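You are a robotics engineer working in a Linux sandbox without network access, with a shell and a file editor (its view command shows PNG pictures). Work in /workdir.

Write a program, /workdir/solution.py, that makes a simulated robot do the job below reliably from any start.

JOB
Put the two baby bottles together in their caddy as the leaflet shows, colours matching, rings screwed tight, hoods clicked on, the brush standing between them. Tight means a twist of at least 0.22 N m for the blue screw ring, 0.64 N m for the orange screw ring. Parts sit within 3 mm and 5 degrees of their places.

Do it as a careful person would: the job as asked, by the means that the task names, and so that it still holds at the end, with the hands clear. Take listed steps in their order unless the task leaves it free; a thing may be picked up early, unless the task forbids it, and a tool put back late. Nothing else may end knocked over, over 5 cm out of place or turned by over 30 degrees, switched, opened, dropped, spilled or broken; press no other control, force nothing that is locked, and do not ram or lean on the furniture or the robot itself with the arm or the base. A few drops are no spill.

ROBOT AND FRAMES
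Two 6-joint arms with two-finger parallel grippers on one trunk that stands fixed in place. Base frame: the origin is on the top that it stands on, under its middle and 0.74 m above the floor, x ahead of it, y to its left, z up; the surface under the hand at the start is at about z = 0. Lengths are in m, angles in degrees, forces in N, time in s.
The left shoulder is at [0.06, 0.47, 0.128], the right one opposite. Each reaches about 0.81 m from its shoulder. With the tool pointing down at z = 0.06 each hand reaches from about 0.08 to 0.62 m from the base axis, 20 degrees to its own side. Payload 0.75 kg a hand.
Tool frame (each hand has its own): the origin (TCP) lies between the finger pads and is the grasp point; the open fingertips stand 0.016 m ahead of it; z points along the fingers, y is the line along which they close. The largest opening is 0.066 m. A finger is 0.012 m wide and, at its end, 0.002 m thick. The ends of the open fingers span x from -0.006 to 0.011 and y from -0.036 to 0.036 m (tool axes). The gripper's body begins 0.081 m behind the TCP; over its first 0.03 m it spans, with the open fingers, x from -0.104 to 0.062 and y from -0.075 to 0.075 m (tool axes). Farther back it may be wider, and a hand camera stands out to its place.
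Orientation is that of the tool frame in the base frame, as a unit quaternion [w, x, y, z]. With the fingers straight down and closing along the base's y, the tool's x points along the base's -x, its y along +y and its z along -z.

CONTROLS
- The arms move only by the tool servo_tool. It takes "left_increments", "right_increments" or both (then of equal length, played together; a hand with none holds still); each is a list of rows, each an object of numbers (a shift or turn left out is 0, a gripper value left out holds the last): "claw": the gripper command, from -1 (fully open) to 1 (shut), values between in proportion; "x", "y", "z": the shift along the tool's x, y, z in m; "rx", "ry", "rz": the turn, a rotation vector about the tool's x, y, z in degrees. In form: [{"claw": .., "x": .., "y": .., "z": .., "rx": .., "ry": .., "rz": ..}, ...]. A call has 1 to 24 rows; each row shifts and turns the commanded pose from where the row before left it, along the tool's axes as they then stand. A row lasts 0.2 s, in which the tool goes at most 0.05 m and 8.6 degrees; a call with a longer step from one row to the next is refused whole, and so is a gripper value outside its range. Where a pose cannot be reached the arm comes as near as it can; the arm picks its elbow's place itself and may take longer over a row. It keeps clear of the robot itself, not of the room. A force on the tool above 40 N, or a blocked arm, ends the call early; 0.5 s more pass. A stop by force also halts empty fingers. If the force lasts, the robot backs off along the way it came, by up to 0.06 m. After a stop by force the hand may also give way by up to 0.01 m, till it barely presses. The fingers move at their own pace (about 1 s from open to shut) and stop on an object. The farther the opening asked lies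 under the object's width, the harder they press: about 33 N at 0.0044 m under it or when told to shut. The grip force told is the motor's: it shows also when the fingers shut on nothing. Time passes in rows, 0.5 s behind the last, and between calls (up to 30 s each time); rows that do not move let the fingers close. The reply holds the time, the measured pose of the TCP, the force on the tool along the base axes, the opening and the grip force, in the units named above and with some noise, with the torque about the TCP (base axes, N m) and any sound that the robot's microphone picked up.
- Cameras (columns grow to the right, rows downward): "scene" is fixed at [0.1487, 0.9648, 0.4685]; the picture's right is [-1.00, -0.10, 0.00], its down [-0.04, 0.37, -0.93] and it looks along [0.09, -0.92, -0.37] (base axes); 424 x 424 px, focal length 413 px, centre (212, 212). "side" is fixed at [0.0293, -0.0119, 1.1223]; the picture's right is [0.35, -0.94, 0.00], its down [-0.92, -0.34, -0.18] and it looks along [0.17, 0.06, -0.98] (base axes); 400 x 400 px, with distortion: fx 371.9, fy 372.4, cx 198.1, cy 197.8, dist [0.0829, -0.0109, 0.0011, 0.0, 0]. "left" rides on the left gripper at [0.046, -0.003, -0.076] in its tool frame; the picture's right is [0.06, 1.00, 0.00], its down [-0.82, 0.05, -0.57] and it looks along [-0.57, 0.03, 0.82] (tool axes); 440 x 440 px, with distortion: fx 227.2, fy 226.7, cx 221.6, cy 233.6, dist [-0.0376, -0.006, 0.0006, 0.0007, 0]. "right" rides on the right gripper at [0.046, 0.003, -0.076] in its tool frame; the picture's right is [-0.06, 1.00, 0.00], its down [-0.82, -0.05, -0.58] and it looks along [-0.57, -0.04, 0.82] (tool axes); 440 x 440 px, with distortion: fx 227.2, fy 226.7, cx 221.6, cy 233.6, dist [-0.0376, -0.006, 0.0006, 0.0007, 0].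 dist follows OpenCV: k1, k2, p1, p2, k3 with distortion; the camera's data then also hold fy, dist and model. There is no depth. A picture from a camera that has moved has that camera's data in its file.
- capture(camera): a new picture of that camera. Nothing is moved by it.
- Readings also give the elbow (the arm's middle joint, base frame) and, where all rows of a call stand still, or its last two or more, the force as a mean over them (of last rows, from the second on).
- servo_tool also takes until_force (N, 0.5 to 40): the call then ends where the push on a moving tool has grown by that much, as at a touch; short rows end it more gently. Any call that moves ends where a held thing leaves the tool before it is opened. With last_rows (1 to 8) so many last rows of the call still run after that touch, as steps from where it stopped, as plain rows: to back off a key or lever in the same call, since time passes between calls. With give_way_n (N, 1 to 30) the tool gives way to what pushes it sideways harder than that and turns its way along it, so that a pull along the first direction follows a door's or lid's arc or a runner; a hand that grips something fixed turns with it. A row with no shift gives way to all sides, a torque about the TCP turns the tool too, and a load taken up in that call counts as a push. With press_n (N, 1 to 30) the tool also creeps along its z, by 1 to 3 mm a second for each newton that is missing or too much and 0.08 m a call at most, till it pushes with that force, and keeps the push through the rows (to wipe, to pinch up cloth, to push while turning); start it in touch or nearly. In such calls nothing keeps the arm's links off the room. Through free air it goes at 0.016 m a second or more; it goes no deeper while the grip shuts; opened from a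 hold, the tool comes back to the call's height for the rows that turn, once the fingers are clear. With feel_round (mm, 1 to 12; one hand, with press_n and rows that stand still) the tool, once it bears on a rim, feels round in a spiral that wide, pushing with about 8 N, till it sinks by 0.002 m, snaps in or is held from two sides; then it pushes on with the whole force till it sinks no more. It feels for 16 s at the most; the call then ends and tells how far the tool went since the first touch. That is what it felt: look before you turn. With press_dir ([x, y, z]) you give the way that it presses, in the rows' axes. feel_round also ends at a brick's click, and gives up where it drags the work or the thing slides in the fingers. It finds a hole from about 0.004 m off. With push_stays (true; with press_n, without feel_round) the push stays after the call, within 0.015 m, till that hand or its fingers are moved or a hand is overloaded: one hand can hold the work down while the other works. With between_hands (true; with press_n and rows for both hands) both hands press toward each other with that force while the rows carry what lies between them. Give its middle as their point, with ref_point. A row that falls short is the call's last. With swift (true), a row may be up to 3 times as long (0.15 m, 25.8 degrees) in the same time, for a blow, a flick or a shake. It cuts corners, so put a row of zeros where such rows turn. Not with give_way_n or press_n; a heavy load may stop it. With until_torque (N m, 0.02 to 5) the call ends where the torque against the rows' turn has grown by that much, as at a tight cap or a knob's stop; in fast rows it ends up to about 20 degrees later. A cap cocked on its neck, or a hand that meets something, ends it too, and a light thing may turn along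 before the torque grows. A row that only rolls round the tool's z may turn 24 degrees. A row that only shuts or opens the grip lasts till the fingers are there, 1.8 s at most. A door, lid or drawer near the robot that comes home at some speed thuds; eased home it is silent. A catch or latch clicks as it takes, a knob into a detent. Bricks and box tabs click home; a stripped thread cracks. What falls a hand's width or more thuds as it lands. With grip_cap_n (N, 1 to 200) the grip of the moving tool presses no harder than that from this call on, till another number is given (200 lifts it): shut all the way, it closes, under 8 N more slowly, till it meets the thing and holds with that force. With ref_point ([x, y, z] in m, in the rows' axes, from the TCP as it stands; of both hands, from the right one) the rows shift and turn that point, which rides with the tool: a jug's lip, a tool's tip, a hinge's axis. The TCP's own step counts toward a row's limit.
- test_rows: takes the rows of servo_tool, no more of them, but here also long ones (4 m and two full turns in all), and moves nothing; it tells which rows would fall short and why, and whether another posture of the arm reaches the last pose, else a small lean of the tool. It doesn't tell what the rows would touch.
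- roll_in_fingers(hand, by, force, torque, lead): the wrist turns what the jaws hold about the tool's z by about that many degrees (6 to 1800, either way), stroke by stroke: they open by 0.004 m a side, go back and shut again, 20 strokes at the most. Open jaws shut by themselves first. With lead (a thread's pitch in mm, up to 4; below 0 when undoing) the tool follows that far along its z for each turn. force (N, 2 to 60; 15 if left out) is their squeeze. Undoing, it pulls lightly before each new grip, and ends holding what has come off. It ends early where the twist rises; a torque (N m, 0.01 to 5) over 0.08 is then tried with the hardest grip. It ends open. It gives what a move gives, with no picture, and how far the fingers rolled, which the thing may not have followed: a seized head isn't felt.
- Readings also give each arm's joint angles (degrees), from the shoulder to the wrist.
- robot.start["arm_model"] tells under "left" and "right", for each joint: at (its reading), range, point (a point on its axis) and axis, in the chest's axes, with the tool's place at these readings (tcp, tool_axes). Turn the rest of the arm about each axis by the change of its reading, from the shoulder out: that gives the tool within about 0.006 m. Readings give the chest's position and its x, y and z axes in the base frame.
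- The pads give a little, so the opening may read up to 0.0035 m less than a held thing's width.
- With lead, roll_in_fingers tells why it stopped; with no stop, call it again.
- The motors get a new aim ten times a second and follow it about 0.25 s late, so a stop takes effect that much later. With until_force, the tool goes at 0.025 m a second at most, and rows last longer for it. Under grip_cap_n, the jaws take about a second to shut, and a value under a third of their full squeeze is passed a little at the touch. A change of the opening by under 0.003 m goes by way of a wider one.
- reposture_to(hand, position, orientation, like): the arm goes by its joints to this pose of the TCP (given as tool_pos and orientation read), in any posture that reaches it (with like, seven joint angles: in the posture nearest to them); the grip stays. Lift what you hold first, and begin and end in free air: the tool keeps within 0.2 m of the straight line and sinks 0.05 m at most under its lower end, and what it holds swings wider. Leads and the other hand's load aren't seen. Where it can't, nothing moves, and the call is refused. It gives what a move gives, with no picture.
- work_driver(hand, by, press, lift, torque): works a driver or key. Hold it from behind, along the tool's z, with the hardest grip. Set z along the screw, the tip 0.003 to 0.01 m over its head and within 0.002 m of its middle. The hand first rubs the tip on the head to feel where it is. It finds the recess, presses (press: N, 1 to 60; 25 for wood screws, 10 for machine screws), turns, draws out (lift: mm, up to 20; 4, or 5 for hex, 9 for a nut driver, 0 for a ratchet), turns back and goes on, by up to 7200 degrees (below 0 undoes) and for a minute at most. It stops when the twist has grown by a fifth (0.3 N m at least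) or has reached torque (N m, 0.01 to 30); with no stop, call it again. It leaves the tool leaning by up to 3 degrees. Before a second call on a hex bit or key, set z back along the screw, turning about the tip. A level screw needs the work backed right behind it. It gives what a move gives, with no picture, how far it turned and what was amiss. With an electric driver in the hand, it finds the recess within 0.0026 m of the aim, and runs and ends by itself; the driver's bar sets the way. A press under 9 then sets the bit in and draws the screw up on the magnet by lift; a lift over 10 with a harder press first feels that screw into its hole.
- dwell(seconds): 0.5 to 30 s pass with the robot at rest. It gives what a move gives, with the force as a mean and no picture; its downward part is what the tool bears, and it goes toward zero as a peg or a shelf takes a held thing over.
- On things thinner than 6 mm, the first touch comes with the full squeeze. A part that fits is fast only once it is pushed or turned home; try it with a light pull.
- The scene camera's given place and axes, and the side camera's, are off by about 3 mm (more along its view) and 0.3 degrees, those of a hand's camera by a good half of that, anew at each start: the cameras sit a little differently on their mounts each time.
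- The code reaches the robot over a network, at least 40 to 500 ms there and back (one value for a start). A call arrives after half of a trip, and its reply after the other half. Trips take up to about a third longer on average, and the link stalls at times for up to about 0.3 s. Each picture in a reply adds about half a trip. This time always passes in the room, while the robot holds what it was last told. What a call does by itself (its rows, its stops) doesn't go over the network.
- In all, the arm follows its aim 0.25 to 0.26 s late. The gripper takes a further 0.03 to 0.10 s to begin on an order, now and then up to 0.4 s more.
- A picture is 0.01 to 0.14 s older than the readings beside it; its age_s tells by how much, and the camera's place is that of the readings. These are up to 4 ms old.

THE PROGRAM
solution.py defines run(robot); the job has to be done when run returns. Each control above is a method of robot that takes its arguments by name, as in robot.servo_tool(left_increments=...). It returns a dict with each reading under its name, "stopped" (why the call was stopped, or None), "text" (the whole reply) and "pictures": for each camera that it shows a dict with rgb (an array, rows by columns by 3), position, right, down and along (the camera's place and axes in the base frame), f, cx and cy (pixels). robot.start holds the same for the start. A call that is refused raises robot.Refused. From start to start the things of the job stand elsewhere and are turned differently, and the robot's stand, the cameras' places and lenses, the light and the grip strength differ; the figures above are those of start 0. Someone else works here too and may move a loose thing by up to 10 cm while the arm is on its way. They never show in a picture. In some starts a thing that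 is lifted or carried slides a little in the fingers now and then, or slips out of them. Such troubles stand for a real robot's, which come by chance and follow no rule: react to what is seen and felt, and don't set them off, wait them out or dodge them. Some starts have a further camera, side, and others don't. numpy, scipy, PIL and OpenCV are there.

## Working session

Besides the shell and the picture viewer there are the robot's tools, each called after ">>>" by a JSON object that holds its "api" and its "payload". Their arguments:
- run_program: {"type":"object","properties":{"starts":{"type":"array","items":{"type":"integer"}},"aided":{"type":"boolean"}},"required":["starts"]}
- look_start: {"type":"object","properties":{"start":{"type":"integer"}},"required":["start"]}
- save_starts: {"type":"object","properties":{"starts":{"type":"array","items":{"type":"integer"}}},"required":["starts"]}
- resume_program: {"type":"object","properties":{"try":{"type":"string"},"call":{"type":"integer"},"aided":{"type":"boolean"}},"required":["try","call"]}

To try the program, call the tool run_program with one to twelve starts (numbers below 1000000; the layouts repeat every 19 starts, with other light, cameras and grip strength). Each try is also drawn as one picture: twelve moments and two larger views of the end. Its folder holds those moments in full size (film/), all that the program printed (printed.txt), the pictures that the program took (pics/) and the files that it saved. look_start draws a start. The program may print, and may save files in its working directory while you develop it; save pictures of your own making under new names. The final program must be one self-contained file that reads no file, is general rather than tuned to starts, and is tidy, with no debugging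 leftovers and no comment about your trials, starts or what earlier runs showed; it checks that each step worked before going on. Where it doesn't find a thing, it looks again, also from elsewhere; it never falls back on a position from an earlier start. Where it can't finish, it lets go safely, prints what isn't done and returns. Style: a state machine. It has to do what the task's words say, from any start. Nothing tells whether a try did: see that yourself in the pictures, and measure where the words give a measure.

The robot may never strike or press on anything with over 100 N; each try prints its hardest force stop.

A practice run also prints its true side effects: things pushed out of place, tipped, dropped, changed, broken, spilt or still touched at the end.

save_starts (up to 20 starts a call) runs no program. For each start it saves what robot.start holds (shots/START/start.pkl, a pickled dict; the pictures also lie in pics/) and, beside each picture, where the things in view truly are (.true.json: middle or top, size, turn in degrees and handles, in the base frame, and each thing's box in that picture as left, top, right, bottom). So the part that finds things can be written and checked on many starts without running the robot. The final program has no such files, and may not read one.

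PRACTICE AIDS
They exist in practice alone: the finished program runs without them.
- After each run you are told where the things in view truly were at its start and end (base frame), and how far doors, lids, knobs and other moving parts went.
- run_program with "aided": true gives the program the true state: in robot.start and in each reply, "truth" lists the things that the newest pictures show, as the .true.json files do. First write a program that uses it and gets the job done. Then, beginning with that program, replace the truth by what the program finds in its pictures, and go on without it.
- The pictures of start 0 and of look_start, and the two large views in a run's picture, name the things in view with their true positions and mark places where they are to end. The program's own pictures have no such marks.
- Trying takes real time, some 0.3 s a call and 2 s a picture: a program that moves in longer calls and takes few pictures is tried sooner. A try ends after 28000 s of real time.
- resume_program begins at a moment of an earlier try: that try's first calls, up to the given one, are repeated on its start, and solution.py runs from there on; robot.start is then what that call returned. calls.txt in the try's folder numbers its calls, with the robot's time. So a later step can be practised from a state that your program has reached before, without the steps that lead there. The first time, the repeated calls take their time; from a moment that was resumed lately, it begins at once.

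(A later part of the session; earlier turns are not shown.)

>>> {"api": "run_program", "payload": {"starts": [4,5,6,7,8,9,10,11,12,13,14,15], "aided": true}}

```text
start 4: the program ran to its end; ended at 101 s after 50 calls; force stops 0; side effects: blue bottle is still touched; picture: runs/028_start4/film.png
truly, at the start (base frame, m): bottle caddy middle [0.285, 0.024, 0.015], turned -93.0 degrees; blue feeding bottle middle [0.299, 0.198, 0.059], turned -102.0 degrees; green vent tube middle [0.463, -0.106, 0.038], turned -1.0 degrees; bottle teat middle [0.037, 0.219, 0.022], turned -26.0 degrees; orange feeding bottle middle [0.386, -0.073, 0.059], turned -89.0 degrees; green vent tube middle [0.197, 0.199, 0.038], turned 178.0 degrees; bottle teat middle [0.355, -0.256, 0.022], turned -4.0 degrees; teat brush middle [0.44, 0.107, 0.082], turned -93.0 degrees; blue screw ring middle [0.268, 0.338, 0.014], turned -58.0 degrees; blue bottle hood middle [0.414, 0.251, 0.025], turned 97.0 degrees; orange screw ring middle [0.2, -0.188, 0.014], turned 125.0 degrees; orange bottle hood middle [0.308, -0.134, 0.025], turned 87.0 degrees; drip stand middle [0.44, 0.107, 0.035], turned -93.0 degrees; leaflet middle [0.614, 0.054, 0.133], turned -86.0 degrees
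truly, at the end (base frame, m): bottle caddy middle [0.285, 0.024, 0.015], turned -93.0 degrees; blue feeding bottle middle [0.298, 0.2, 0.133], turned -102.0 degrees; green vent tube middle [0.463, -0.106, 0.038], turned -1.0 degrees; bottle teat middle [0.037, 0.219, 0.022], turned -26.0 degrees; orange feeding bottle middle [0.386, -0.073, 0.059], turned -89.0 degrees; green vent tube middle [0.197, 0.199, 0.038], turned 178.0 degrees; bottle teat middle [0.355, -0.256, 0.022], turned -4.0 degrees; teat brush middle [0.44, 0.107, 0.082], turned -93.0 degrees; blue screw ring middle [0.268, 0.338, 0.014], turned -58.0 degrees; blue bottle hood middle [0.414, 0.251, 0.025], turned 97.0 degrees; orange screw ring middle [0.2, -0.188, 0.014], turned 125.0 degrees; orange bottle hood middle [0.308, -0.134, 0.025], turned 87.0 degrees; drip stand middle [0.44, 0.107, 0.035], turned -93.0 degrees; leaflet middle [0.614, 0.054, 0.133], turned -86.0 degrees; mug middle [0.64, -0.5, 0.048], turned -82.0 degrees
Traceback (most recent call last):
  File "solution.py", line 2025, in run
    try: _J.run()
         ~~~~~~^^
  File "solution.py", line 1622, in run
    state = state()
  File "solution.py", line 1998, in g
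    try: r = f(s)
             ~^^^
  File "solution.py", line 1728, in carry
    for target in itertools.chain([self.target], self.planner.rests(part)):
                                                 ~~~~~~~~~~~~~~~~~~^^^^^^
  File "solution.py", line 1412, in rests
    ends = [UP] * (part.kind not in ("tube", "brush")) + [-UP] * (part.axis[2] < -0.9 and part.kind != "brush")
                                                         ~~~~~~^~~~~~~~~~~~~~~~~~~~~~~~~~~~~~~~~~~~~~~~~~~~~~~~
TypeError: can't multiply sequence by non-int of type 'numpy.bool'

start 5: the program ran to its end; ended at 97 s after 47 calls; force stops 0; side effects: blue bottle is still touched; picture: runs/028_start5/film.png
truly, at the start (base frame, m): bottle caddy middle [0.217, -0.097, 0.015], turned -93.0 degrees; blue feeding bottle middle [0.338, 0.093, 0.059], turned -110.0 degrees; green vent tube middle [0.255, 0.065, 0.038], turned 74.0 degrees; bottle teat middle [0.247, 0.197, 0.022], turned -96.0 degrees; orange feeding bottle middle [0.4, -0.301, 0.059], turned -61.0 degrees; green vent tube middle [0.328, 0.005, 0.038], turned -89.0 degrees; bottle teat middle [0.032, -0.229, 0.022], turned -122.0 degrees; teat brush middle [0.382, -0.162, 0.082], turned -77.0 degrees; blue screw ring middle [0.152, 0.206, 0.014], turned 95.0 degrees; blue bottle hood middle [0.385, 0.202, 0.025], turned 163.0 degrees; orange screw ring middle [0.181, -0.335, 0.014], turned 61.0 degrees; orange bottle hood middle [0.299, -0.333, 0.025], turned -41.0 degrees; drip stand middle [0.382, -0.162, 0.035], turned -77.0 degrees; leaflet middle [0.544, -0.026, 0.133], turned -90.0 degrees
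truly, at the end (base frame, m): bottle caddy middle [0.217, -0.097, 0.015], turned -93.0 degrees; blue feeding bottle middle [0.338, 0.093, 0.132], turned -110.0 degrees; green vent tube middle [0.255, 0.065, 0.038], turned 74.0 degrees; bottle teat middle [0.247, 0.197, 0.022], turned -96.0 degrees; orange feeding bottle middle [0.4, -0.301, 0.059], turned -61.0 degrees; green vent tube middle [0.328, 0.005, 0.038], turned -89.0 degrees; bottle teat middle [0.032, -0.229, 0.022], turned -122.0 degrees; teat brush middle [0.382, -0.162, 0.082], turned -77.0 degrees; blue screw ring middle [0.152, 0.206, 0.014], turned 95.0 degrees; blue bottle hood middle [0.385, 0.202, 0.025], turned 163.0 degrees; orange screw ring middle [0.181, -0.335, 0.014], turned 61.0 degrees; orange bottle hood middle [0.299, -0.333, 0.025], turned -41.0 degrees; leaflet middle [0.544, -0.026, 0.133], turned -90.0 degrees; drip stand middle [0.382, -0.162, 0.035], turned -77.0 degrees; mug middle [0.59, -0.65, 0.048], turned -82.0 degrees
Traceback (most recent call last):
  File "solution.py", line 2025, in run
    try: _J.run()
         ~~~~~~^^
  File "solution.py", line 1622, in run
    state = state()
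  File "solution.py", line 1998, in g
    try: r = f(s)
             ~^^^
  File "solution.py", line 1728, in carry
    for target in itertools.chain([self.target], self.planner.rests(part)):
                                                 ~~~~~~~~~~~~~~~~~~^^^^^^
  File "solution.py", line 1412, in rests
    ends = [UP] * (part.kind not in ("tube", "brush")) + [-UP] * (part.axis[2] < -0.9 and part.kind != "brush")
                                                         ~~~~~~^~~~~~~~~~~~~~~~~~~~~~~~~~~~~~~~~~~~~~~~~~~~~~~~
TypeError: can't multiply sequence by non-int of type 'numpy.bool'

start 6: the program ran to its end; ended at 112 s after 47 calls; force stops 0; side effects: blue bottle is still touched; picture: runs/028_start6/film.png
truly, at the start (base frame, m): bottle caddy middle [0.181, -0.005, 0.015], turned -94.0 degrees; blue feeding bottle middle [0.357, 0.148, 0.059], turned -53.0 degrees; green vent tube middle [0.291, -0.082, 0.05], turned 176.0 degrees; bottle teat middle [0.089, 0.027, 0.022], turned -89.0 degrees; orange feeding bottle middle [0.239, -0.182, 0.059], turned 47.0 degrees; green vent tube middle [0.401, 0.007, 0.038], turned 124.0 degrees; bottle teat middle [0.343, -0.208, 0.022], turned 172.0 degrees; teat brush middle [0.293, 0.001, 0.082], turned -76.0 degrees; blue screw ring middle [0.112, 0.293, 0.014], turned 99.0 degrees; blue bottle hood middle [0.376, 0.243, 0.025], turned 30.0 degrees; orange screw ring middle [0.172, -0.311, 0.014], turned 77.0 degrees; orange bottle hood middle [0.31, -0.303, 0.025], turned 113.0 degrees; drip stand middle [0.293, 0.001, 0.035], turned -76.0 degrees; leaflet middle [0.523, -0.026, 0.133], turned -92.0 degrees
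truly, at the end (base frame, m): bottle caddy middle [0.181, -0.005, 0.015], turned -94.0 degrees; blue feeding bottle middle [0.358, 0.148, 0.132], turned -53.0 degrees; green vent tube middle [0.291, -0.082, 0.05], turned 176.0 degrees; bottle teat middle [0.089, 0.027, 0.022], turned -89.0 degrees; orange feeding bottle middle [0.239, -0.182, 0.059], turned 47.0 degrees; green vent tube middle [0.401, 0.007, 0.038], turned 124.0 degrees; bottle teat middle [0.343, -0.208, 0.022], turned 172.0 degrees; teat brush middle [0.293, 0.001, 0.082], turned -76.0 degrees; blue screw ring middle [0.112, 0.293, 0.014], turned 99.0 degrees; blue bottle hood middle [0.376, 0.243, 0.025], turned 30.0 degrees; orange screw ring middle [0.172, -0.311, 0.014], turned 77.0 degrees; orange bottle hood middle [0.31, -0.303, 0.025], turned 113.0 degrees; drip stand middle [0.293, 0.001, 0.035], turned -76.0 degrees; leaflet middle [0.523, -0.026, 0.133], turned -92.0 degrees; mug middle [0.54, -0.55, 0.048], turned -82.0 degrees
Traceback (most recent call last):
  File "solution.py", line 2025, in run
    try: _J.run()
         ~~~~~~^^
  File "solution.py", line 1622, in run
    state = state()
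  File "solution.py", line 1998, in g
    try: r = f(s)
             ~^^^
  File "solution.py", line 1728, in carry
    for target in itertools.chain([self.target], self.planner.rests(part)):
                                                 ~~~~~~~~~~~~~~~~~~^^^^^^
  File "solution.py", line 1412, in rests
    ends = [UP] * (part.kind not in ("tube", "brush")) + [-UP] * (part.axis[2] < -0.9 and part.kind != "brush")
                                                         ~~~~~~^~~~~~~~~~~~~~~~~~~~~~~~~~~~~~~~~~~~~~~~~~~~~~~~
TypeError: can't multiply sequence by non-int of type 'numpy.bool'

start 7: the program ran to its end; ended at 97 s after 47 calls; force stops 0; side effects: blue bottle is still touched; picture: runs/028_start7/film.png
truly, at the start (base frame, m): bottle caddy middle [0.23, 0.031, 0.015], turned -90.0 degrees; blue feeding bottle middle [0.305, 0.217, 0.059], turned -100.0 degrees; green vent tube middle [0.301, 0.115, 0.014], turned 46.0 degrees; bottle teat middle [0.381, 0.307, 0.022], turned -85.0 degrees; orange feeding bottle middle [0.32, -0.088, 0.059], turned -97.0 degrees; green vent tube middle [0.109, 0.222, 0.038], turned -92.0 degrees; bottle teat middle [0.355, -0.197, 0.022], turned 9.0 degrees; teat brush middle [0.364, 0.048, 0.082], turned -104.0 degrees; blue screw ring middle [0.151, 0.322, 0.014], turned 100.0 degrees; blue bottle hood middle [0.274, 0.365, 0.025], turned 101.0 degrees; orange screw ring middle [0.121, -0.14, 0.014], turned -57.0 degrees; orange bottle hood middle [0.277, -0.247, 0.025], turned 104.0 degrees; drip stand middle [0.364, 0.048, 0.035], turned -104.0 degrees; leaflet middle [0.564, 0.102, 0.133], turned -88.0 degrees
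truly, at the end (base frame, m): bottle caddy middle [0.23, 0.031, 0.015], turned -90.0 degrees; blue feeding bottle middle [0.305, 0.217, 0.132], turned -99.0 degrees; green vent tube middle [0.301, 0.115, 0.014], turned 46.0 degrees; bottle teat middle [0.381, 0.307, 0.022], turned -85.0 degrees; orange feeding bottle middle [0.32, -0.088, 0.059], turned -97.0 degrees; green vent tube middle [0.109, 0.222, 0.038], turned -92.0 degrees; bottle teat middle [0.355, -0.197, 0.022], turned 9.0 degrees; teat brush middle [0.364, 0.048, 0.082], turned -104.0 degrees; blue screw ring middle [0.151, 0.322, 0.014], turned 100.0 degrees; blue bottle hood middle [0.274, 0.365, 0.025], turned 101.0 degrees; orange screw ring middle [0.121, -0.14, 0.014], turned -57.0 degrees; orange bottle hood middle [0.277, -0.247, 0.025], turned 104.0 degrees; drip stand middle [0.364, 0.048, 0.035], turned -104.0 degrees; leaflet middle [0.564, 0.102, 0.133], turned -88.0 degrees; mug middle [0.59, -0.5, 0.048], turned -82.0 degrees
Traceback (most recent call last):
  File "solution.py", line 2025, in run
    try: _J.run()
         ~~~~~~^^
  File "solution.py", line 1622, in run
    state = state()
  File "solution.py", line 1998, in g
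    try: r = f(s)
             ~^^^
  File "solution.py", line 1728, in carry
    for target in itertools.chain([self.target], self.planner.rests(part)):
                                                 ~~~~~~~~~~~~~~~~~~^^^^^^
  File "solution.py", line 1412, in rests
    ends = [UP] * (part.kind not in ("tube", "brush")) + [-UP] * (part.axis[2] < -0.9 and part.kind != "brush")
                                                         ~~~~~~^~~~~~~~~~~~~~~~~~~~~~~~~~~~~~~~~~~~~~~~~~~~~~~~
TypeError: can't multiply sequence by non-int of type 'numpy.bool'

start 8: the program ran to its end; ended at 98 s after 50 calls; force stops 0; side effects: blue bottle is still touched; picture: runs/028_start8/film.png
truly, at the start (base frame, m): bottle caddy middle [0.271, -0.022, 0.015], turned -89.0 degrees; blue feeding bottle middle [0.379, 0.062, 0.059], turned -118.0 degrees; green vent tube middle [0.41, -0.03, 0.05], turned 34.0 degrees; bottle teat middle [0.125, 0.213, 0.022], turned -92.0 degrees; orange feeding bottle middle [0.443, -0.237, 0.059], turned -118.0 degrees; green vent tube middle [0.459, 0.181, 0.038], turned 5.0 degrees; bottle teat middle [0.42, -0.343, 0.022], turned 27.0 degrees; teat brush middle [0.424, -0.1, 0.082], turned -106.0 degrees; blue screw ring middle [0.282, 0.153, 0.014], turned 79.0 degrees; blue bottle hood middle [0.238, 0.243, 0.025], turned 101.0 degrees; orange screw ring middle [0.222, -0.225, 0.014], turned -43.0 degrees; orange bottle hood middle [0.297, -0.327, 0.025], turned 75.0 degrees; drip stand middle [0.424, -0.1, 0.035], turned -106.0 degrees; leaflet middle [0.617, -0.001, 0.133], turned -92.0 degrees
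truly, at the end (base frame, m): bottle caddy middle [0.271, -0.022, 0.015], turned -89.0 degrees; blue feeding bottle middle [0.379, 0.062, 0.139], turned -118.0 degrees; green vent tube middle [0.41, -0.03, 0.05], turned 34.0 degrees; bottle teat middle [0.125, 0.213, 0.022], turned -92.0 degrees; orange feeding bottle middle [0.443, -0.237, 0.059], turned -118.0 degrees; green vent tube middle [0.459, 0.181, 0.038], turned 5.0 degrees; bottle teat middle [0.42, -0.343, 0.022], turned 27.0 degrees; teat brush middle [0.424, -0.1, 0.082], turned -106.0 degrees; blue screw ring middle [0.282, 0.153, 0.014], turned 79.0 degrees; blue bottle hood middle [0.238, 0.243, 0.025], turned 101.0 degrees; orange screw ring middle [0.222, -0.225, 0.014], turned -43.0 degrees; orange bottle hood middle [0.297, -0.327, 0.025], turned 75.0 degrees; drip stand middle [0.424, -0.1, 0.035], turned -106.0 degrees; leaflet middle [0.617, -0.001, 0.133], turned -92.0 degrees
Traceback (most recent call last):
  File "solution.py", line 2025, in run
    try: _J.run()
         ~~~~~~^^
  File "solution.py", line 1622, in run
    state = state()
  File "solution.py", line 1998, in g
    try: r = f(s)
             ~^^^
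  File "solution.py", line 1728, in carry
    for target in itertools.chain([self.target], self.planner.rests(part)):
                                                 ~~~~~~~~~~~~~~~~~~^^^^^^
  File "solution.py", line 1412, in rests
    ends = [UP] * (part.kind not in ("tube", "brush")) + [-UP] * (part.axis[2] < -0.9 and part.kind != "brush")
                                                         ~~~~~~^~~~~~~~~~~~~~~~~~~~~~~~~~~~~~~~~~~~~~~~~~~~~~~~
TypeError: can't multiply sequence by non-int of type 'numpy.bool'

start 9: the program ran to its end; ended at 113 s after 47 calls; force stops 0; side effects: blue bottle is still touched; picture: runs/028_start9/film.png
truly, at the start (base frame, m): bottle caddy middle [0.24, -0.01, 0.015], turned -80.0 degrees; blue feeding bottle middle [0.406, 0.189, 0.059], turned 21.0 degrees; green vent tube middle [0.413, 0.072, 0.038], turned 176.0 degrees; bottle teat middle [0.219, 0.158, 0.022], turned -133.0 degrees; orange feeding bottle middle [0.358, -0.195, 0.059], turned -50.0 degrees; green vent tube middle [0.119, -0.273, 0.038], turned 164.0 degrees; bottle teat middle [0.017, -0.139, 0.022], turned -78.0 degrees; teat brush middle [0.355, 0.0, 0.082], turned -90.0 degrees; blue screw ring middle [0.125, 0.191, 0.014], turned -43.0 degrees; blue bottle hood middle [0.302, 0.315, 0.025], turned 59.0 degrees; orange screw ring middle [0.203, -0.304, 0.014], turned -31.0 degrees; orange bottle hood middle [0.3, -0.311, 0.025], turned 113.0 degrees; drip stand middle [0.355, 0.0, 0.035], turned -90.0 degrees; leaflet middle [0.581, 0.052, 0.133], turned -90.0 degrees
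truly, at the end (base frame, m): bottle caddy middle [0.24, -0.01, 0.015], turned -80.0 degrees; blue feeding bottle middle [0.405, 0.189, 0.132], turned 22.0 degrees; green vent tube middle [0.413, 0.072, 0.038], turned 176.0 degrees; bottle teat middle [0.219, 0.158, 0.022], turned -133.0 degrees; orange feeding bottle middle [0.358, -0.195, 0.059], turned -50.0 degrees; green vent tube middle [0.119, -0.273, 0.038], turned 164.0 degrees; bottle teat middle [0.017, -0.139, 0.022], turned -78.0 degrees; teat brush middle [0.355, 0.0, 0.082], turned -90.0 degrees; blue screw ring middle [0.125, 0.191, 0.014], turned -43.0 degrees; blue bottle hood middle [0.302, 0.315, 0.025], turned 59.0 degrees; orange screw ring middle [0.203, -0.304, 0.014], turned -31.0 degrees; orange bottle hood middle [0.3, -0.311, 0.025], turned 113.0 degrees; leaflet middle [0.581, 0.052, 0.133], turned -90.0 degrees; drip stand middle [0.355, 0.0, 0.035], turned -90.0 degrees; mug middle [0.59, -0.55, 0.048], turned -82.0 degrees
Traceback (most recent call last):
  File "solution.py", line 2025, in run
    try: _J.run()
         ~~~~~~^^
  File "solution.py", line 1622, in run
    state = state()
  File "solution.py", line 1998, in g
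    try: r = f(s)
             ~^^^
  File "solution.py", line 1728, in carry
    for target in itertools.chain([self.target], self.planner.rests(part)):
                                                 ~~~~~~~~~~~~~~~~~~^^^^^^
  File "solution.py", line 1412, in rests
    ends = [UP] * (part.kind not in ("tube", "brush")) + [-UP] * (part.axis[2] < -0.9 and part.kind != "brush")
                                                         ~~~~~~^~~~~~~~~~~~~~~~~~~~~~~~~~~~~~~~~~~~~~~~~~~~~~~~
TypeError: can't multiply sequence by non-int of type 'numpy.bool'

start 10: the program ran to its end; ended at 98 s after 47 calls; force stops 0; side effects: blue bottle is still touched; picture: runs/028_start10/film.png
truly, at the start (base frame, m): bottle caddy middle [0.229, -0.048, 0.015], turned -96.0 degrees; blue feeding bottle middle [0.412, 0.124, 0.059], turned -78.0 degrees; green vent tube middle [0.39, -0.309, 0.038], turned 7.0 degrees; bottle teat middle [0.286, 0.145, 0.022], turned 3.0 degrees; orange feeding bottle middle [0.276, -0.221, 0.059], turned 69.0 degrees; green vent tube middle [0.409, -0.139, 0.038], turned -36.0 degrees; bottle teat middle [0.113, -0.123, 0.022], turned 93.0 degrees; teat brush middle [0.389, -0.037, 0.082], turned -92.0 degrees; blue screw ring middle [0.078, 0.132, 0.014], turned -76.0 degrees; blue bottle hood middle [0.242, 0.249, 0.025], turned 78.0 degrees; orange screw ring middle [0.144, -0.336, 0.014], turned 171.0 degrees; orange bottle hood middle [0.243, -0.363, 0.025], turned 39.0 degrees; drip stand middle [0.389, -0.037, 0.035], turned -92.0 degrees; leaflet middle [0.577, -0.039, 0.133], turned -88.0 degrees
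truly, at the end (base frame, m): bottle caddy middle [0.229, -0.048, 0.015], turned -96.0 degrees; blue feeding bottle middle [0.412, 0.124, 0.129], turned -78.0 degrees; green vent tube middle [0.39, -0.309, 0.038], turned 7.0 degrees; bottle teat middle [0.286, 0.145, 0.022], turned 3.0 degrees; orange feeding bottle middle [0.276, -0.221, 0.059], turned 69.0 degrees; green vent tube middle [0.409, -0.139, 0.038], turned -36.0 degrees; bottle teat middle [0.113, -0.123, 0.022], turned 93.0 degrees; teat brush middle [0.389, -0.037, 0.082], turned -92.0 degrees; blue screw ring middle [0.078, 0.132, 0.014], turned -76.0 degrees; blue bottle hood middle [0.242, 0.249, 0.025], turned 78.0 degrees; orange screw ring middle [0.144, -0.336, 0.014], turned 171.0 degrees; orange bottle hood middle [0.243, -0.363, 0.025], turned 39.0 degrees; drip stand middle [0.389, -0.037, 0.035], turned -92.0 degrees; leaflet middle [0.577, -0.039, 0.133], turned -88.0 degrees; mug middle [0.59, -0.6, 0.048], turned -82.0 degrees
Traceback (most recent call last):
  File "solution.py", line 2025, in run
    try: _J.run()
         ~~~~~~^^
  File "solution.py", line 1622, in run
    state = state()
  File "solution.py", line 1998, in g
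    try: r = f(s)
             ~^^^
  File "solution.py", line 1728, in carry
    for target in itertools.chain([self.target], self.planner.rests(part)):
                                                 ~~~~~~~~~~~~~~~~~~^^^^^^
  File "solution.py", line 1412, in rests
    ends = [UP] * (part.kind not in ("tube", "brush")) + [-UP] * (part.axis[2] < -0.9 and part.kind != "brush")
                                                         ~~~~~~^~~~~~~~~~~~~~~~~~~~~~~~~~~~~~~~~~~~~~~~~~~~~~~~
TypeError: can't multiply sequence by non-int of type 'numpy.bool'

start 11: the program ran to its end; ended at 110 s after 49 calls; force stops 0; side effects: blue bottle is still touched; picture: runs/028_start11/film.png
truly, at the start (base frame, m): bottle caddy middle [0.251, -0.027, 0.015], turned -96.0 degrees; blue feeding bottle middle [0.433, 0.15, 0.059], turned -100.0 degrees; green vent tube middle [0.462, -0.097, 0.038], turned -104.0 degrees; bottle teat middle [0.287, 0.248, 0.022], turned -28.0 degrees; orange feeding bottle middle [0.379, -0.249, 0.059], turned -144.0 degrees; green vent tube middle [0.391, -0.159, 0.038], turned -149.0 degrees; bottle teat middle [0.103, -0.263, 0.022], turned -163.0 degrees; teat brush middle [0.366, -0.019, 0.082], turned -93.0 degrees; blue screw ring middle [0.344, 0.159, 0.014], turned 113.0 degrees; blue bottle hood middle [0.406, 0.274, 0.025], turned -169.0 degrees; orange screw ring middle [0.251, -0.277, 0.014], turned -158.0 degrees; orange bottle hood middle [0.439, -0.351, 0.025], turned 87.0 degrees; drip stand middle [0.366, -0.019, 0.035], turned -93.0 degrees; leaflet middle [0.626, -0.077, 0.133], turned -89.0 degrees
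truly, at the end (base frame, m): bottle caddy middle [0.251, -0.027, 0.015], turned -96.0 degrees; blue feeding bottle middle [0.432, 0.149, 0.129], turned -100.0 degrees; green vent tube middle [0.462, -0.097, 0.038], turned -104.0 degrees; bottle teat middle [0.287, 0.248, 0.022], turned -28.0 degrees; orange feeding bottle middle [0.379, -0.249, 0.059], turned -144.0 degrees; green vent tube middle [0.391, -0.159, 0.038], turned -149.0 degrees; bottle teat middle [0.103, -0.263, 0.022], turned -163.0 degrees; teat brush middle [0.366, -0.019, 0.082], turned -93.0 degrees; blue screw ring middle [0.344, 0.159, 0.014], turned 113.0 degrees; blue bottle hood middle [0.406, 0.274, 0.025], turned -169.0 degrees; orange screw ring middle [0.251, -0.277, 0.014], turned -158.0 degrees; orange bottle hood middle [0.439, -0.351, 0.025], turned 87.0 degrees; drip stand middle [0.366, -0.019, 0.035], turned -93.0 degrees; leaflet middle [0.626, -0.077, 0.133], turned -89.0 degrees
Traceback (most recent call last):
  File "solution.py", line 2025, in run
    try: _J.run()
         ~~~~~~^^
  File "solution.py", line 1622, in run
    state = state()
  File "solution.py", line 1998, in g
    try: r = f(s)
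             ~^^^
  File "solution.py", line 1728, in carry
    for target in itertools.chain([self.target], self.planner.rests(part)):
                                                 ~~~~~~~~~~~~~~~~~~^^^^^^
  File "solution.py", line 1412, in rests
    ends = [UP] * (part.kind not in ("tube", "brush")) + [-UP] * (part.axis[2] < -0.9 and part.kind != "brush")
                                                         ~~~~~~^~~~~~~~~~~~~~~~~~~~~~~~~~~~~~~~~~~~~~~~~~~~~~~~
TypeError: can't multiply sequence by non-int of type 'numpy.bool'

start 12: the program ran to its end; ended at 95 s after 47 calls; force stops 0; side effects: blue bottle is still touched; picture: runs/028_start12/film.png
truly, at the start (base frame, m): bottle caddy middle [0.29, 0.03, 0.015], turned -101.0 degrees; blue feeding bottle middle [0.427, 0.146, 0.059], turned -104.0 degrees; green vent tube middle [0.309, -0.204, 0.038], turned -13.0 degrees; bottle teat middle [0.113, 0.144, 0.022], turned -93.0 degrees; orange feeding bottle middle [0.408, -0.18, 0.059], turned -128.0 degrees; green vent tube middle [0.441, 0.051, 0.014], turned -166.0 degrees; bottle teat middle [0.322, -0.286, 0.022], turned -174.0 degrees; teat brush middle [0.427, -0.018, 0.082], turned -74.0 degrees; blue screw ring middle [0.257, 0.221, 0.014], turned 14.0 degrees; blue bottle hood middle [0.283, 0.321, 0.025], turned -37.0 degrees; orange screw ring middle [0.156, -0.214, 0.014], turned 98.0 degrees; orange bottle hood middle [0.246, -0.299, 0.025], turned 102.0 degrees; drip stand middle [0.427, -0.018, 0.035], turned -74.0 degrees; leaflet middle [0.611, 0.002, 0.133], turned -89.0 degrees
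truly, at the end (base frame, m): bottle caddy middle [0.29, 0.03, 0.015], turned -101.0 degrees; blue feeding bottle middle [0.427, 0.147, 0.128], turned -104.0 degrees; green vent tube middle [0.309, -0.204, 0.038], turned -13.0 degrees; bottle teat middle [0.113, 0.144, 0.022], turned -93.0 degrees; orange feeding bottle middle [0.408, -0.18, 0.059], turned -128.0 degrees; green vent tube middle [0.441, 0.051, 0.014], turned -166.0 degrees; bottle teat middle [0.322, -0.286, 0.022], turned -174.0 degrees; teat brush middle [0.427, -0.018, 0.082], turned -74.0 degrees; blue screw ring middle [0.257, 0.221, 0.014], turned 14.0 degrees; blue bottle hood middle [0.283, 0.321, 0.025], turned -37.0 degrees; orange screw ring middle [0.156, -0.214, 0.014], turned 98.0 degrees; orange bottle hood middle [0.246, -0.299, 0.025], turned 102.0 degrees; drip stand middle [0.427, -0.018, 0.035], turned -74.0 degrees; leaflet middle [0.611, 0.002, 0.133], turned -89.0 degrees; mug middle [0.64, -0.55, 0.048], turned -82.0 degrees
Traceback (most recent call last):
  File "solution.py", line 2025, in run
    try: _J.run()
         ~~~~~~^^
  File "solution.py", line 1622, in run
    state = state()
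  File "solution.py", line 1998, in g
    try: r = f(s)
             ~^^^
  File "solution.py", line 1728, in carry
    for target in itertools.chain([self.target], self.planner.rests(part)):
                                                 ~~~~~~~~~~~~~~~~~~^^^^^^
  File "solution.py", line 1412, in rests
    ends = [UP] * (part.kind not in ("tube", "brush")) + [-UP] * (part.axis[2] < -0.9 and part.kind != "brush")
                                                         ~~~~~~^~~~~~~~~~~~~~~~~~~~~~~~~~~~~~~~~~~~~~~~~~~~~~~~
TypeError: can't multiply sequence by non-int of type 'numpy.bool'

start 13: the program ran to its end; ended at 117 s after 49 calls; force stops 0; side effects: blue bottle is still touched; picture: runs/028_start13/film.png
truly, at the start (base frame, m): bottle caddy middle [0.185, 0.028, 0.015], turned -91.0 degrees; blue feeding bottle middle [0.335, 0.236, 0.059], turned 74.0 degrees; green vent tube middle [0.347, 0.346, 0.038], turned 140.0 degrees; bottle teat middle [0.138, 0.199, 0.022], turned -152.0 degrees; orange feeding bottle middle [0.297, -0.119, 0.059], turned -119.0 degrees; green vent tube middle [0.073, -0.091, 0.038], turned 180.0 degrees; bottle teat middle [0.184, -0.355, 0.022], turned -5.0 degrees; teat brush middle [0.317, 0.089, 0.082], turned -95.0 degrees; blue screw ring middle [0.058, 0.231, 0.014], turned -79.0 degrees; blue bottle hood middle [0.243, 0.382, 0.025], turned 96.0 degrees; orange screw ring middle [0.128, -0.204, 0.014], turned -154.0 degrees; orange bottle hood middle [0.291, -0.25, 0.025], turned 61.0 degrees; leaflet middle [0.499, -0.041, 0.133], turned -100.0 degrees; drip stand middle [0.317, 0.089, 0.035], turned -95.0 degrees
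truly, at the end (base frame, m): bottle caddy middle [0.185, 0.028, 0.015], turned -91.0 degrees; blue feeding bottle middle [0.337, 0.235, 0.136], turned 74.0 degrees; green vent tube middle [0.347, 0.346, 0.038], turned 140.0 degrees; bottle teat middle [0.138, 0.199, 0.022], turned -152.0 degrees; orange feeding bottle middle [0.297, -0.119, 0.059], turned -119.0 degrees; green vent tube middle [0.073, -0.091, 0.038], turned 180.0 degrees; bottle teat middle [0.184, -0.355, 0.022], turned -5.0 degrees; teat brush middle [0.317, 0.089, 0.082], turned -95.0 degrees; blue screw ring middle [0.058, 0.231, 0.014], turned -79.0 degrees; blue bottle hood middle [0.243, 0.382, 0.025], turned 96.0 degrees; orange screw ring middle [0.128, -0.204, 0.014], turned -154.0 degrees; orange bottle hood middle [0.291, -0.25, 0.025], turned 61.0 degrees; drip stand middle [0.317, 0.089, 0.035], turned -95.0 degrees; leaflet middle [0.499, -0.041, 0.133], turned -100.0 degrees; mug middle [0.54, -0.5, 0.048], turned -82.0 degrees
Traceback (most recent call last):
  File "solution.py", line 2025, in run
    try: _J.run()
         ~~~~~~^^
  File "solution.py", line 1622, in run
    state = state()
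  File "solution.py", line 1998, in g
    try: r = f(s)
             ~^^^
  File "solution.py", line 1728, in carry
    for target in itertools.chain([self.target], self.planner.rests(part)):
                                                 ~~~~~~~~~~~~~~~~~~^^^^^^
  File "solution.py", line 1412, in rests
    ends = [UP] * (part.kind not in ("tube", "brush")) + [-UP] * (part.axis[2] < -0.9 and part.kind != "brush")
                                                         ~~~~~~^~~~~~~~~~~~~~~~~~~~~~~~~~~~~~~~~~~~~~~~~~~~~~~~
TypeError: can't multiply sequence by non-int of type 'numpy.bool'

start 14: the program ran to its end; ended at 98 s after 47 calls; force stops 0; side effects: blue bottle is still touched; picture: runs/028_start14/film.png
truly, at the start (base frame, m): bottle caddy middle [0.223, -0.056, 0.015], turned -86.0 degrees; blue feeding bottle middle [0.372, 0.142, 0.059], turned -71.0 degrees; green vent tube middle [0.358, -0.092, 0.05], turned 154.0 degrees; bottle teat middle [0.17, 0.135, 0.022], turned -66.0 degrees; orange feeding bottle middle [0.426, -0.239, 0.059], turned -24.0 degrees; green vent tube middle [0.257, 0.15, 0.038], turned 70.0 degrees; bottle teat middle [0.112, -0.046, 0.022], turned -5.0 degrees; teat brush middle [0.359, -0.007, 0.082], turned -69.0 degrees; blue screw ring middle [0.171, 0.223, 0.014], turned 81.0 degrees; blue bottle hood middle [0.262, 0.246, 0.025], turned 55.0 degrees; orange screw ring middle [0.325, -0.257, 0.014], turned 122.0 degrees; orange bottle hood middle [0.339, -0.378, 0.025], turned 46.0 degrees; drip stand middle [0.359, -0.007, 0.035], turned -69.0 degrees; leaflet middle [0.584, -0.036, 0.133], turned -91.0 degrees
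truly, at the end (base frame, m): bottle caddy middle [0.223, -0.056, 0.015], turned -86.0 degrees; blue feeding bottle middle [0.374, 0.143, 0.13], turned -71.0 degrees; green vent tube middle [0.358, -0.092, 0.05], turned 154.0 degrees; bottle teat middle [0.17, 0.135, 0.022], turned -66.0 degrees; orange feeding bottle middle [0.426, -0.239, 0.059], turned -24.0 degrees; green vent tube middle [0.257, 0.15, 0.038], turned 70.0 degrees; bottle teat middle [0.112, -0.046, 0.022], turned -5.0 degrees; teat brush middle [0.359, -0.007, 0.082], turned -69.0 degrees; blue screw ring middle [0.171, 0.223, 0.014], turned 81.0 degrees; blue bottle hood middle [0.262, 0.246, 0.025], turned 55.0 degrees; orange screw ring middle [0.325, -0.257, 0.014], turned 122.0 degrees; orange bottle hood middle [0.339, -0.378, 0.025], turned 46.0 degrees; drip stand middle [0.359, -0.007, 0.035], turned -69.0 degrees; leaflet middle [0.584, -0.036, 0.133], turned -91.0 degrees; mug middle [0.59, -0.6, 0.048], turned -82.0 degrees
Traceback (most recent call last):
  File "solution.py", line 2025, in run
    try: _J.run()
         ~~~~~~^^
  File "solution.py", line 1622, in run
    state = state()
  File "solution.py", line 1998, in g
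    try: r = f(s)
             ~^^^
  File "solution.py", line 1728, in carry
    for target in itertools.chain([self.target], self.planner.rests(part)):
                                                 ~~~~~~~~~~~~~~~~~~^^^^^^
  File "solution.py", line 1412, in rests
    ends = [UP] * (part.kind not in ("tube", "brush")) + [-UP] * (part.axis[2] < -0.9 and part.kind != "brush")
                                                         ~~~~~~^~~~~~~~~~~~~~~~~~~~~~~~~~~~~~~~~~~~~~~~~~~~~~~~
TypeError: can't multiply sequence by non-int of type 'numpy.bool'

start 15: the program ran to its end; ended at 96 s after 47 calls; force stops 0; side effects: blue bottle is still touched; picture: runs/028_start15/film.png
truly, at the start (base frame, m): bottle caddy middle [0.277, -0.043, 0.015], turned -89.0 degrees; blue feeding bottle middle [0.354, 0.122, 0.059], turned -72.0 degrees; green vent tube middle [0.435, 0.029, 0.038], turned 6.0 degrees; bottle teat middle [0.11, 0.146, 0.022], turned -9.0 degrees; orange feeding bottle middle [0.333, -0.253, 0.059], turned -74.0 degrees; green vent tube middle [0.224, -0.232, 0.038], turned 22.0 degrees; bottle teat middle [0.082, -0.064, 0.022], turned -140.0 degrees; teat brush middle [0.405, -0.027, 0.082], turned -62.0 degrees; blue screw ring middle [0.271, 0.261, 0.014], turned 113.0 degrees; blue bottle hood middle [0.451, 0.162, 0.025], turned 123.0 degrees; orange screw ring middle [0.127, -0.282, 0.014], turned 179.0 degrees; orange bottle hood middle [0.26, -0.357, 0.025], turned 96.0 degrees; drip stand middle [0.405, -0.027, 0.035], turned -62.0 degrees; leaflet middle [0.632, -0.106, 0.133], turned -89.0 degrees
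truly, at the end (base frame, m): bottle caddy middle [0.277, -0.043, 0.015], turned -89.0 degrees; blue feeding bottle middle [0.354, 0.124, 0.133], turned -72.0 degrees; green vent tube middle [0.435, 0.029, 0.038], turned 6.0 degrees; bottle teat middle [0.11, 0.146, 0.022], turned -9.0 degrees; orange feeding bottle middle [0.333, -0.253, 0.059], turned -74.0 degrees; green vent tube middle [0.224, -0.232, 0.038], turned 22.0 degrees; bottle teat middle [0.082, -0.064, 0.022], turned -140.0 degrees; teat brush middle [0.405, -0.027, 0.082], turned -62.0 degrees; blue screw ring middle [0.271, 0.261, 0.014], turned 113.0 degrees; blue bottle hood middle [0.451, 0.162, 0.025], turned 123.0 degrees; orange screw ring middle [0.127, -0.282, 0.014], turned 179.0 degrees; orange bottle hood middle [0.26, -0.357, 0.025], turned 96.0 degrees; drip stand middle [0.405, -0.027, 0.035], turned -62.0 degrees; leaflet middle [0.632, -0.106, 0.133], turned -89.0 degrees
Traceback (most recent call last):
  File "solution.py", line 2025, in run
    try: _J.run()
         ~~~~~~^^
  File "solution.py", line 1622, in run
    state = state()
  File "solution.py", line 1998, in g
    try: r = f(s)
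             ~^^^
  File "solution.py", line 1728, in carry
    for target in itertools.chain([self.target], self.planner.rests(part)):
                                                 ~~~~~~~~~~~~~~~~~~^^^^^^
  File "solution.py", line 1412, in rests
    ends = [UP] * (part.kind not in ("tube", "brush")) + [-UP] * (part.axis[2] < -0.9 and part.kind != "brush")
                                                         ~~~~~~^~~~~~~~~~~~~~~~~~~~~~~~~~~~~~~~~~~~~~~~~~~~~~~~
TypeError: can't multiply sequence by non-int of type 'numpy.bool'
```

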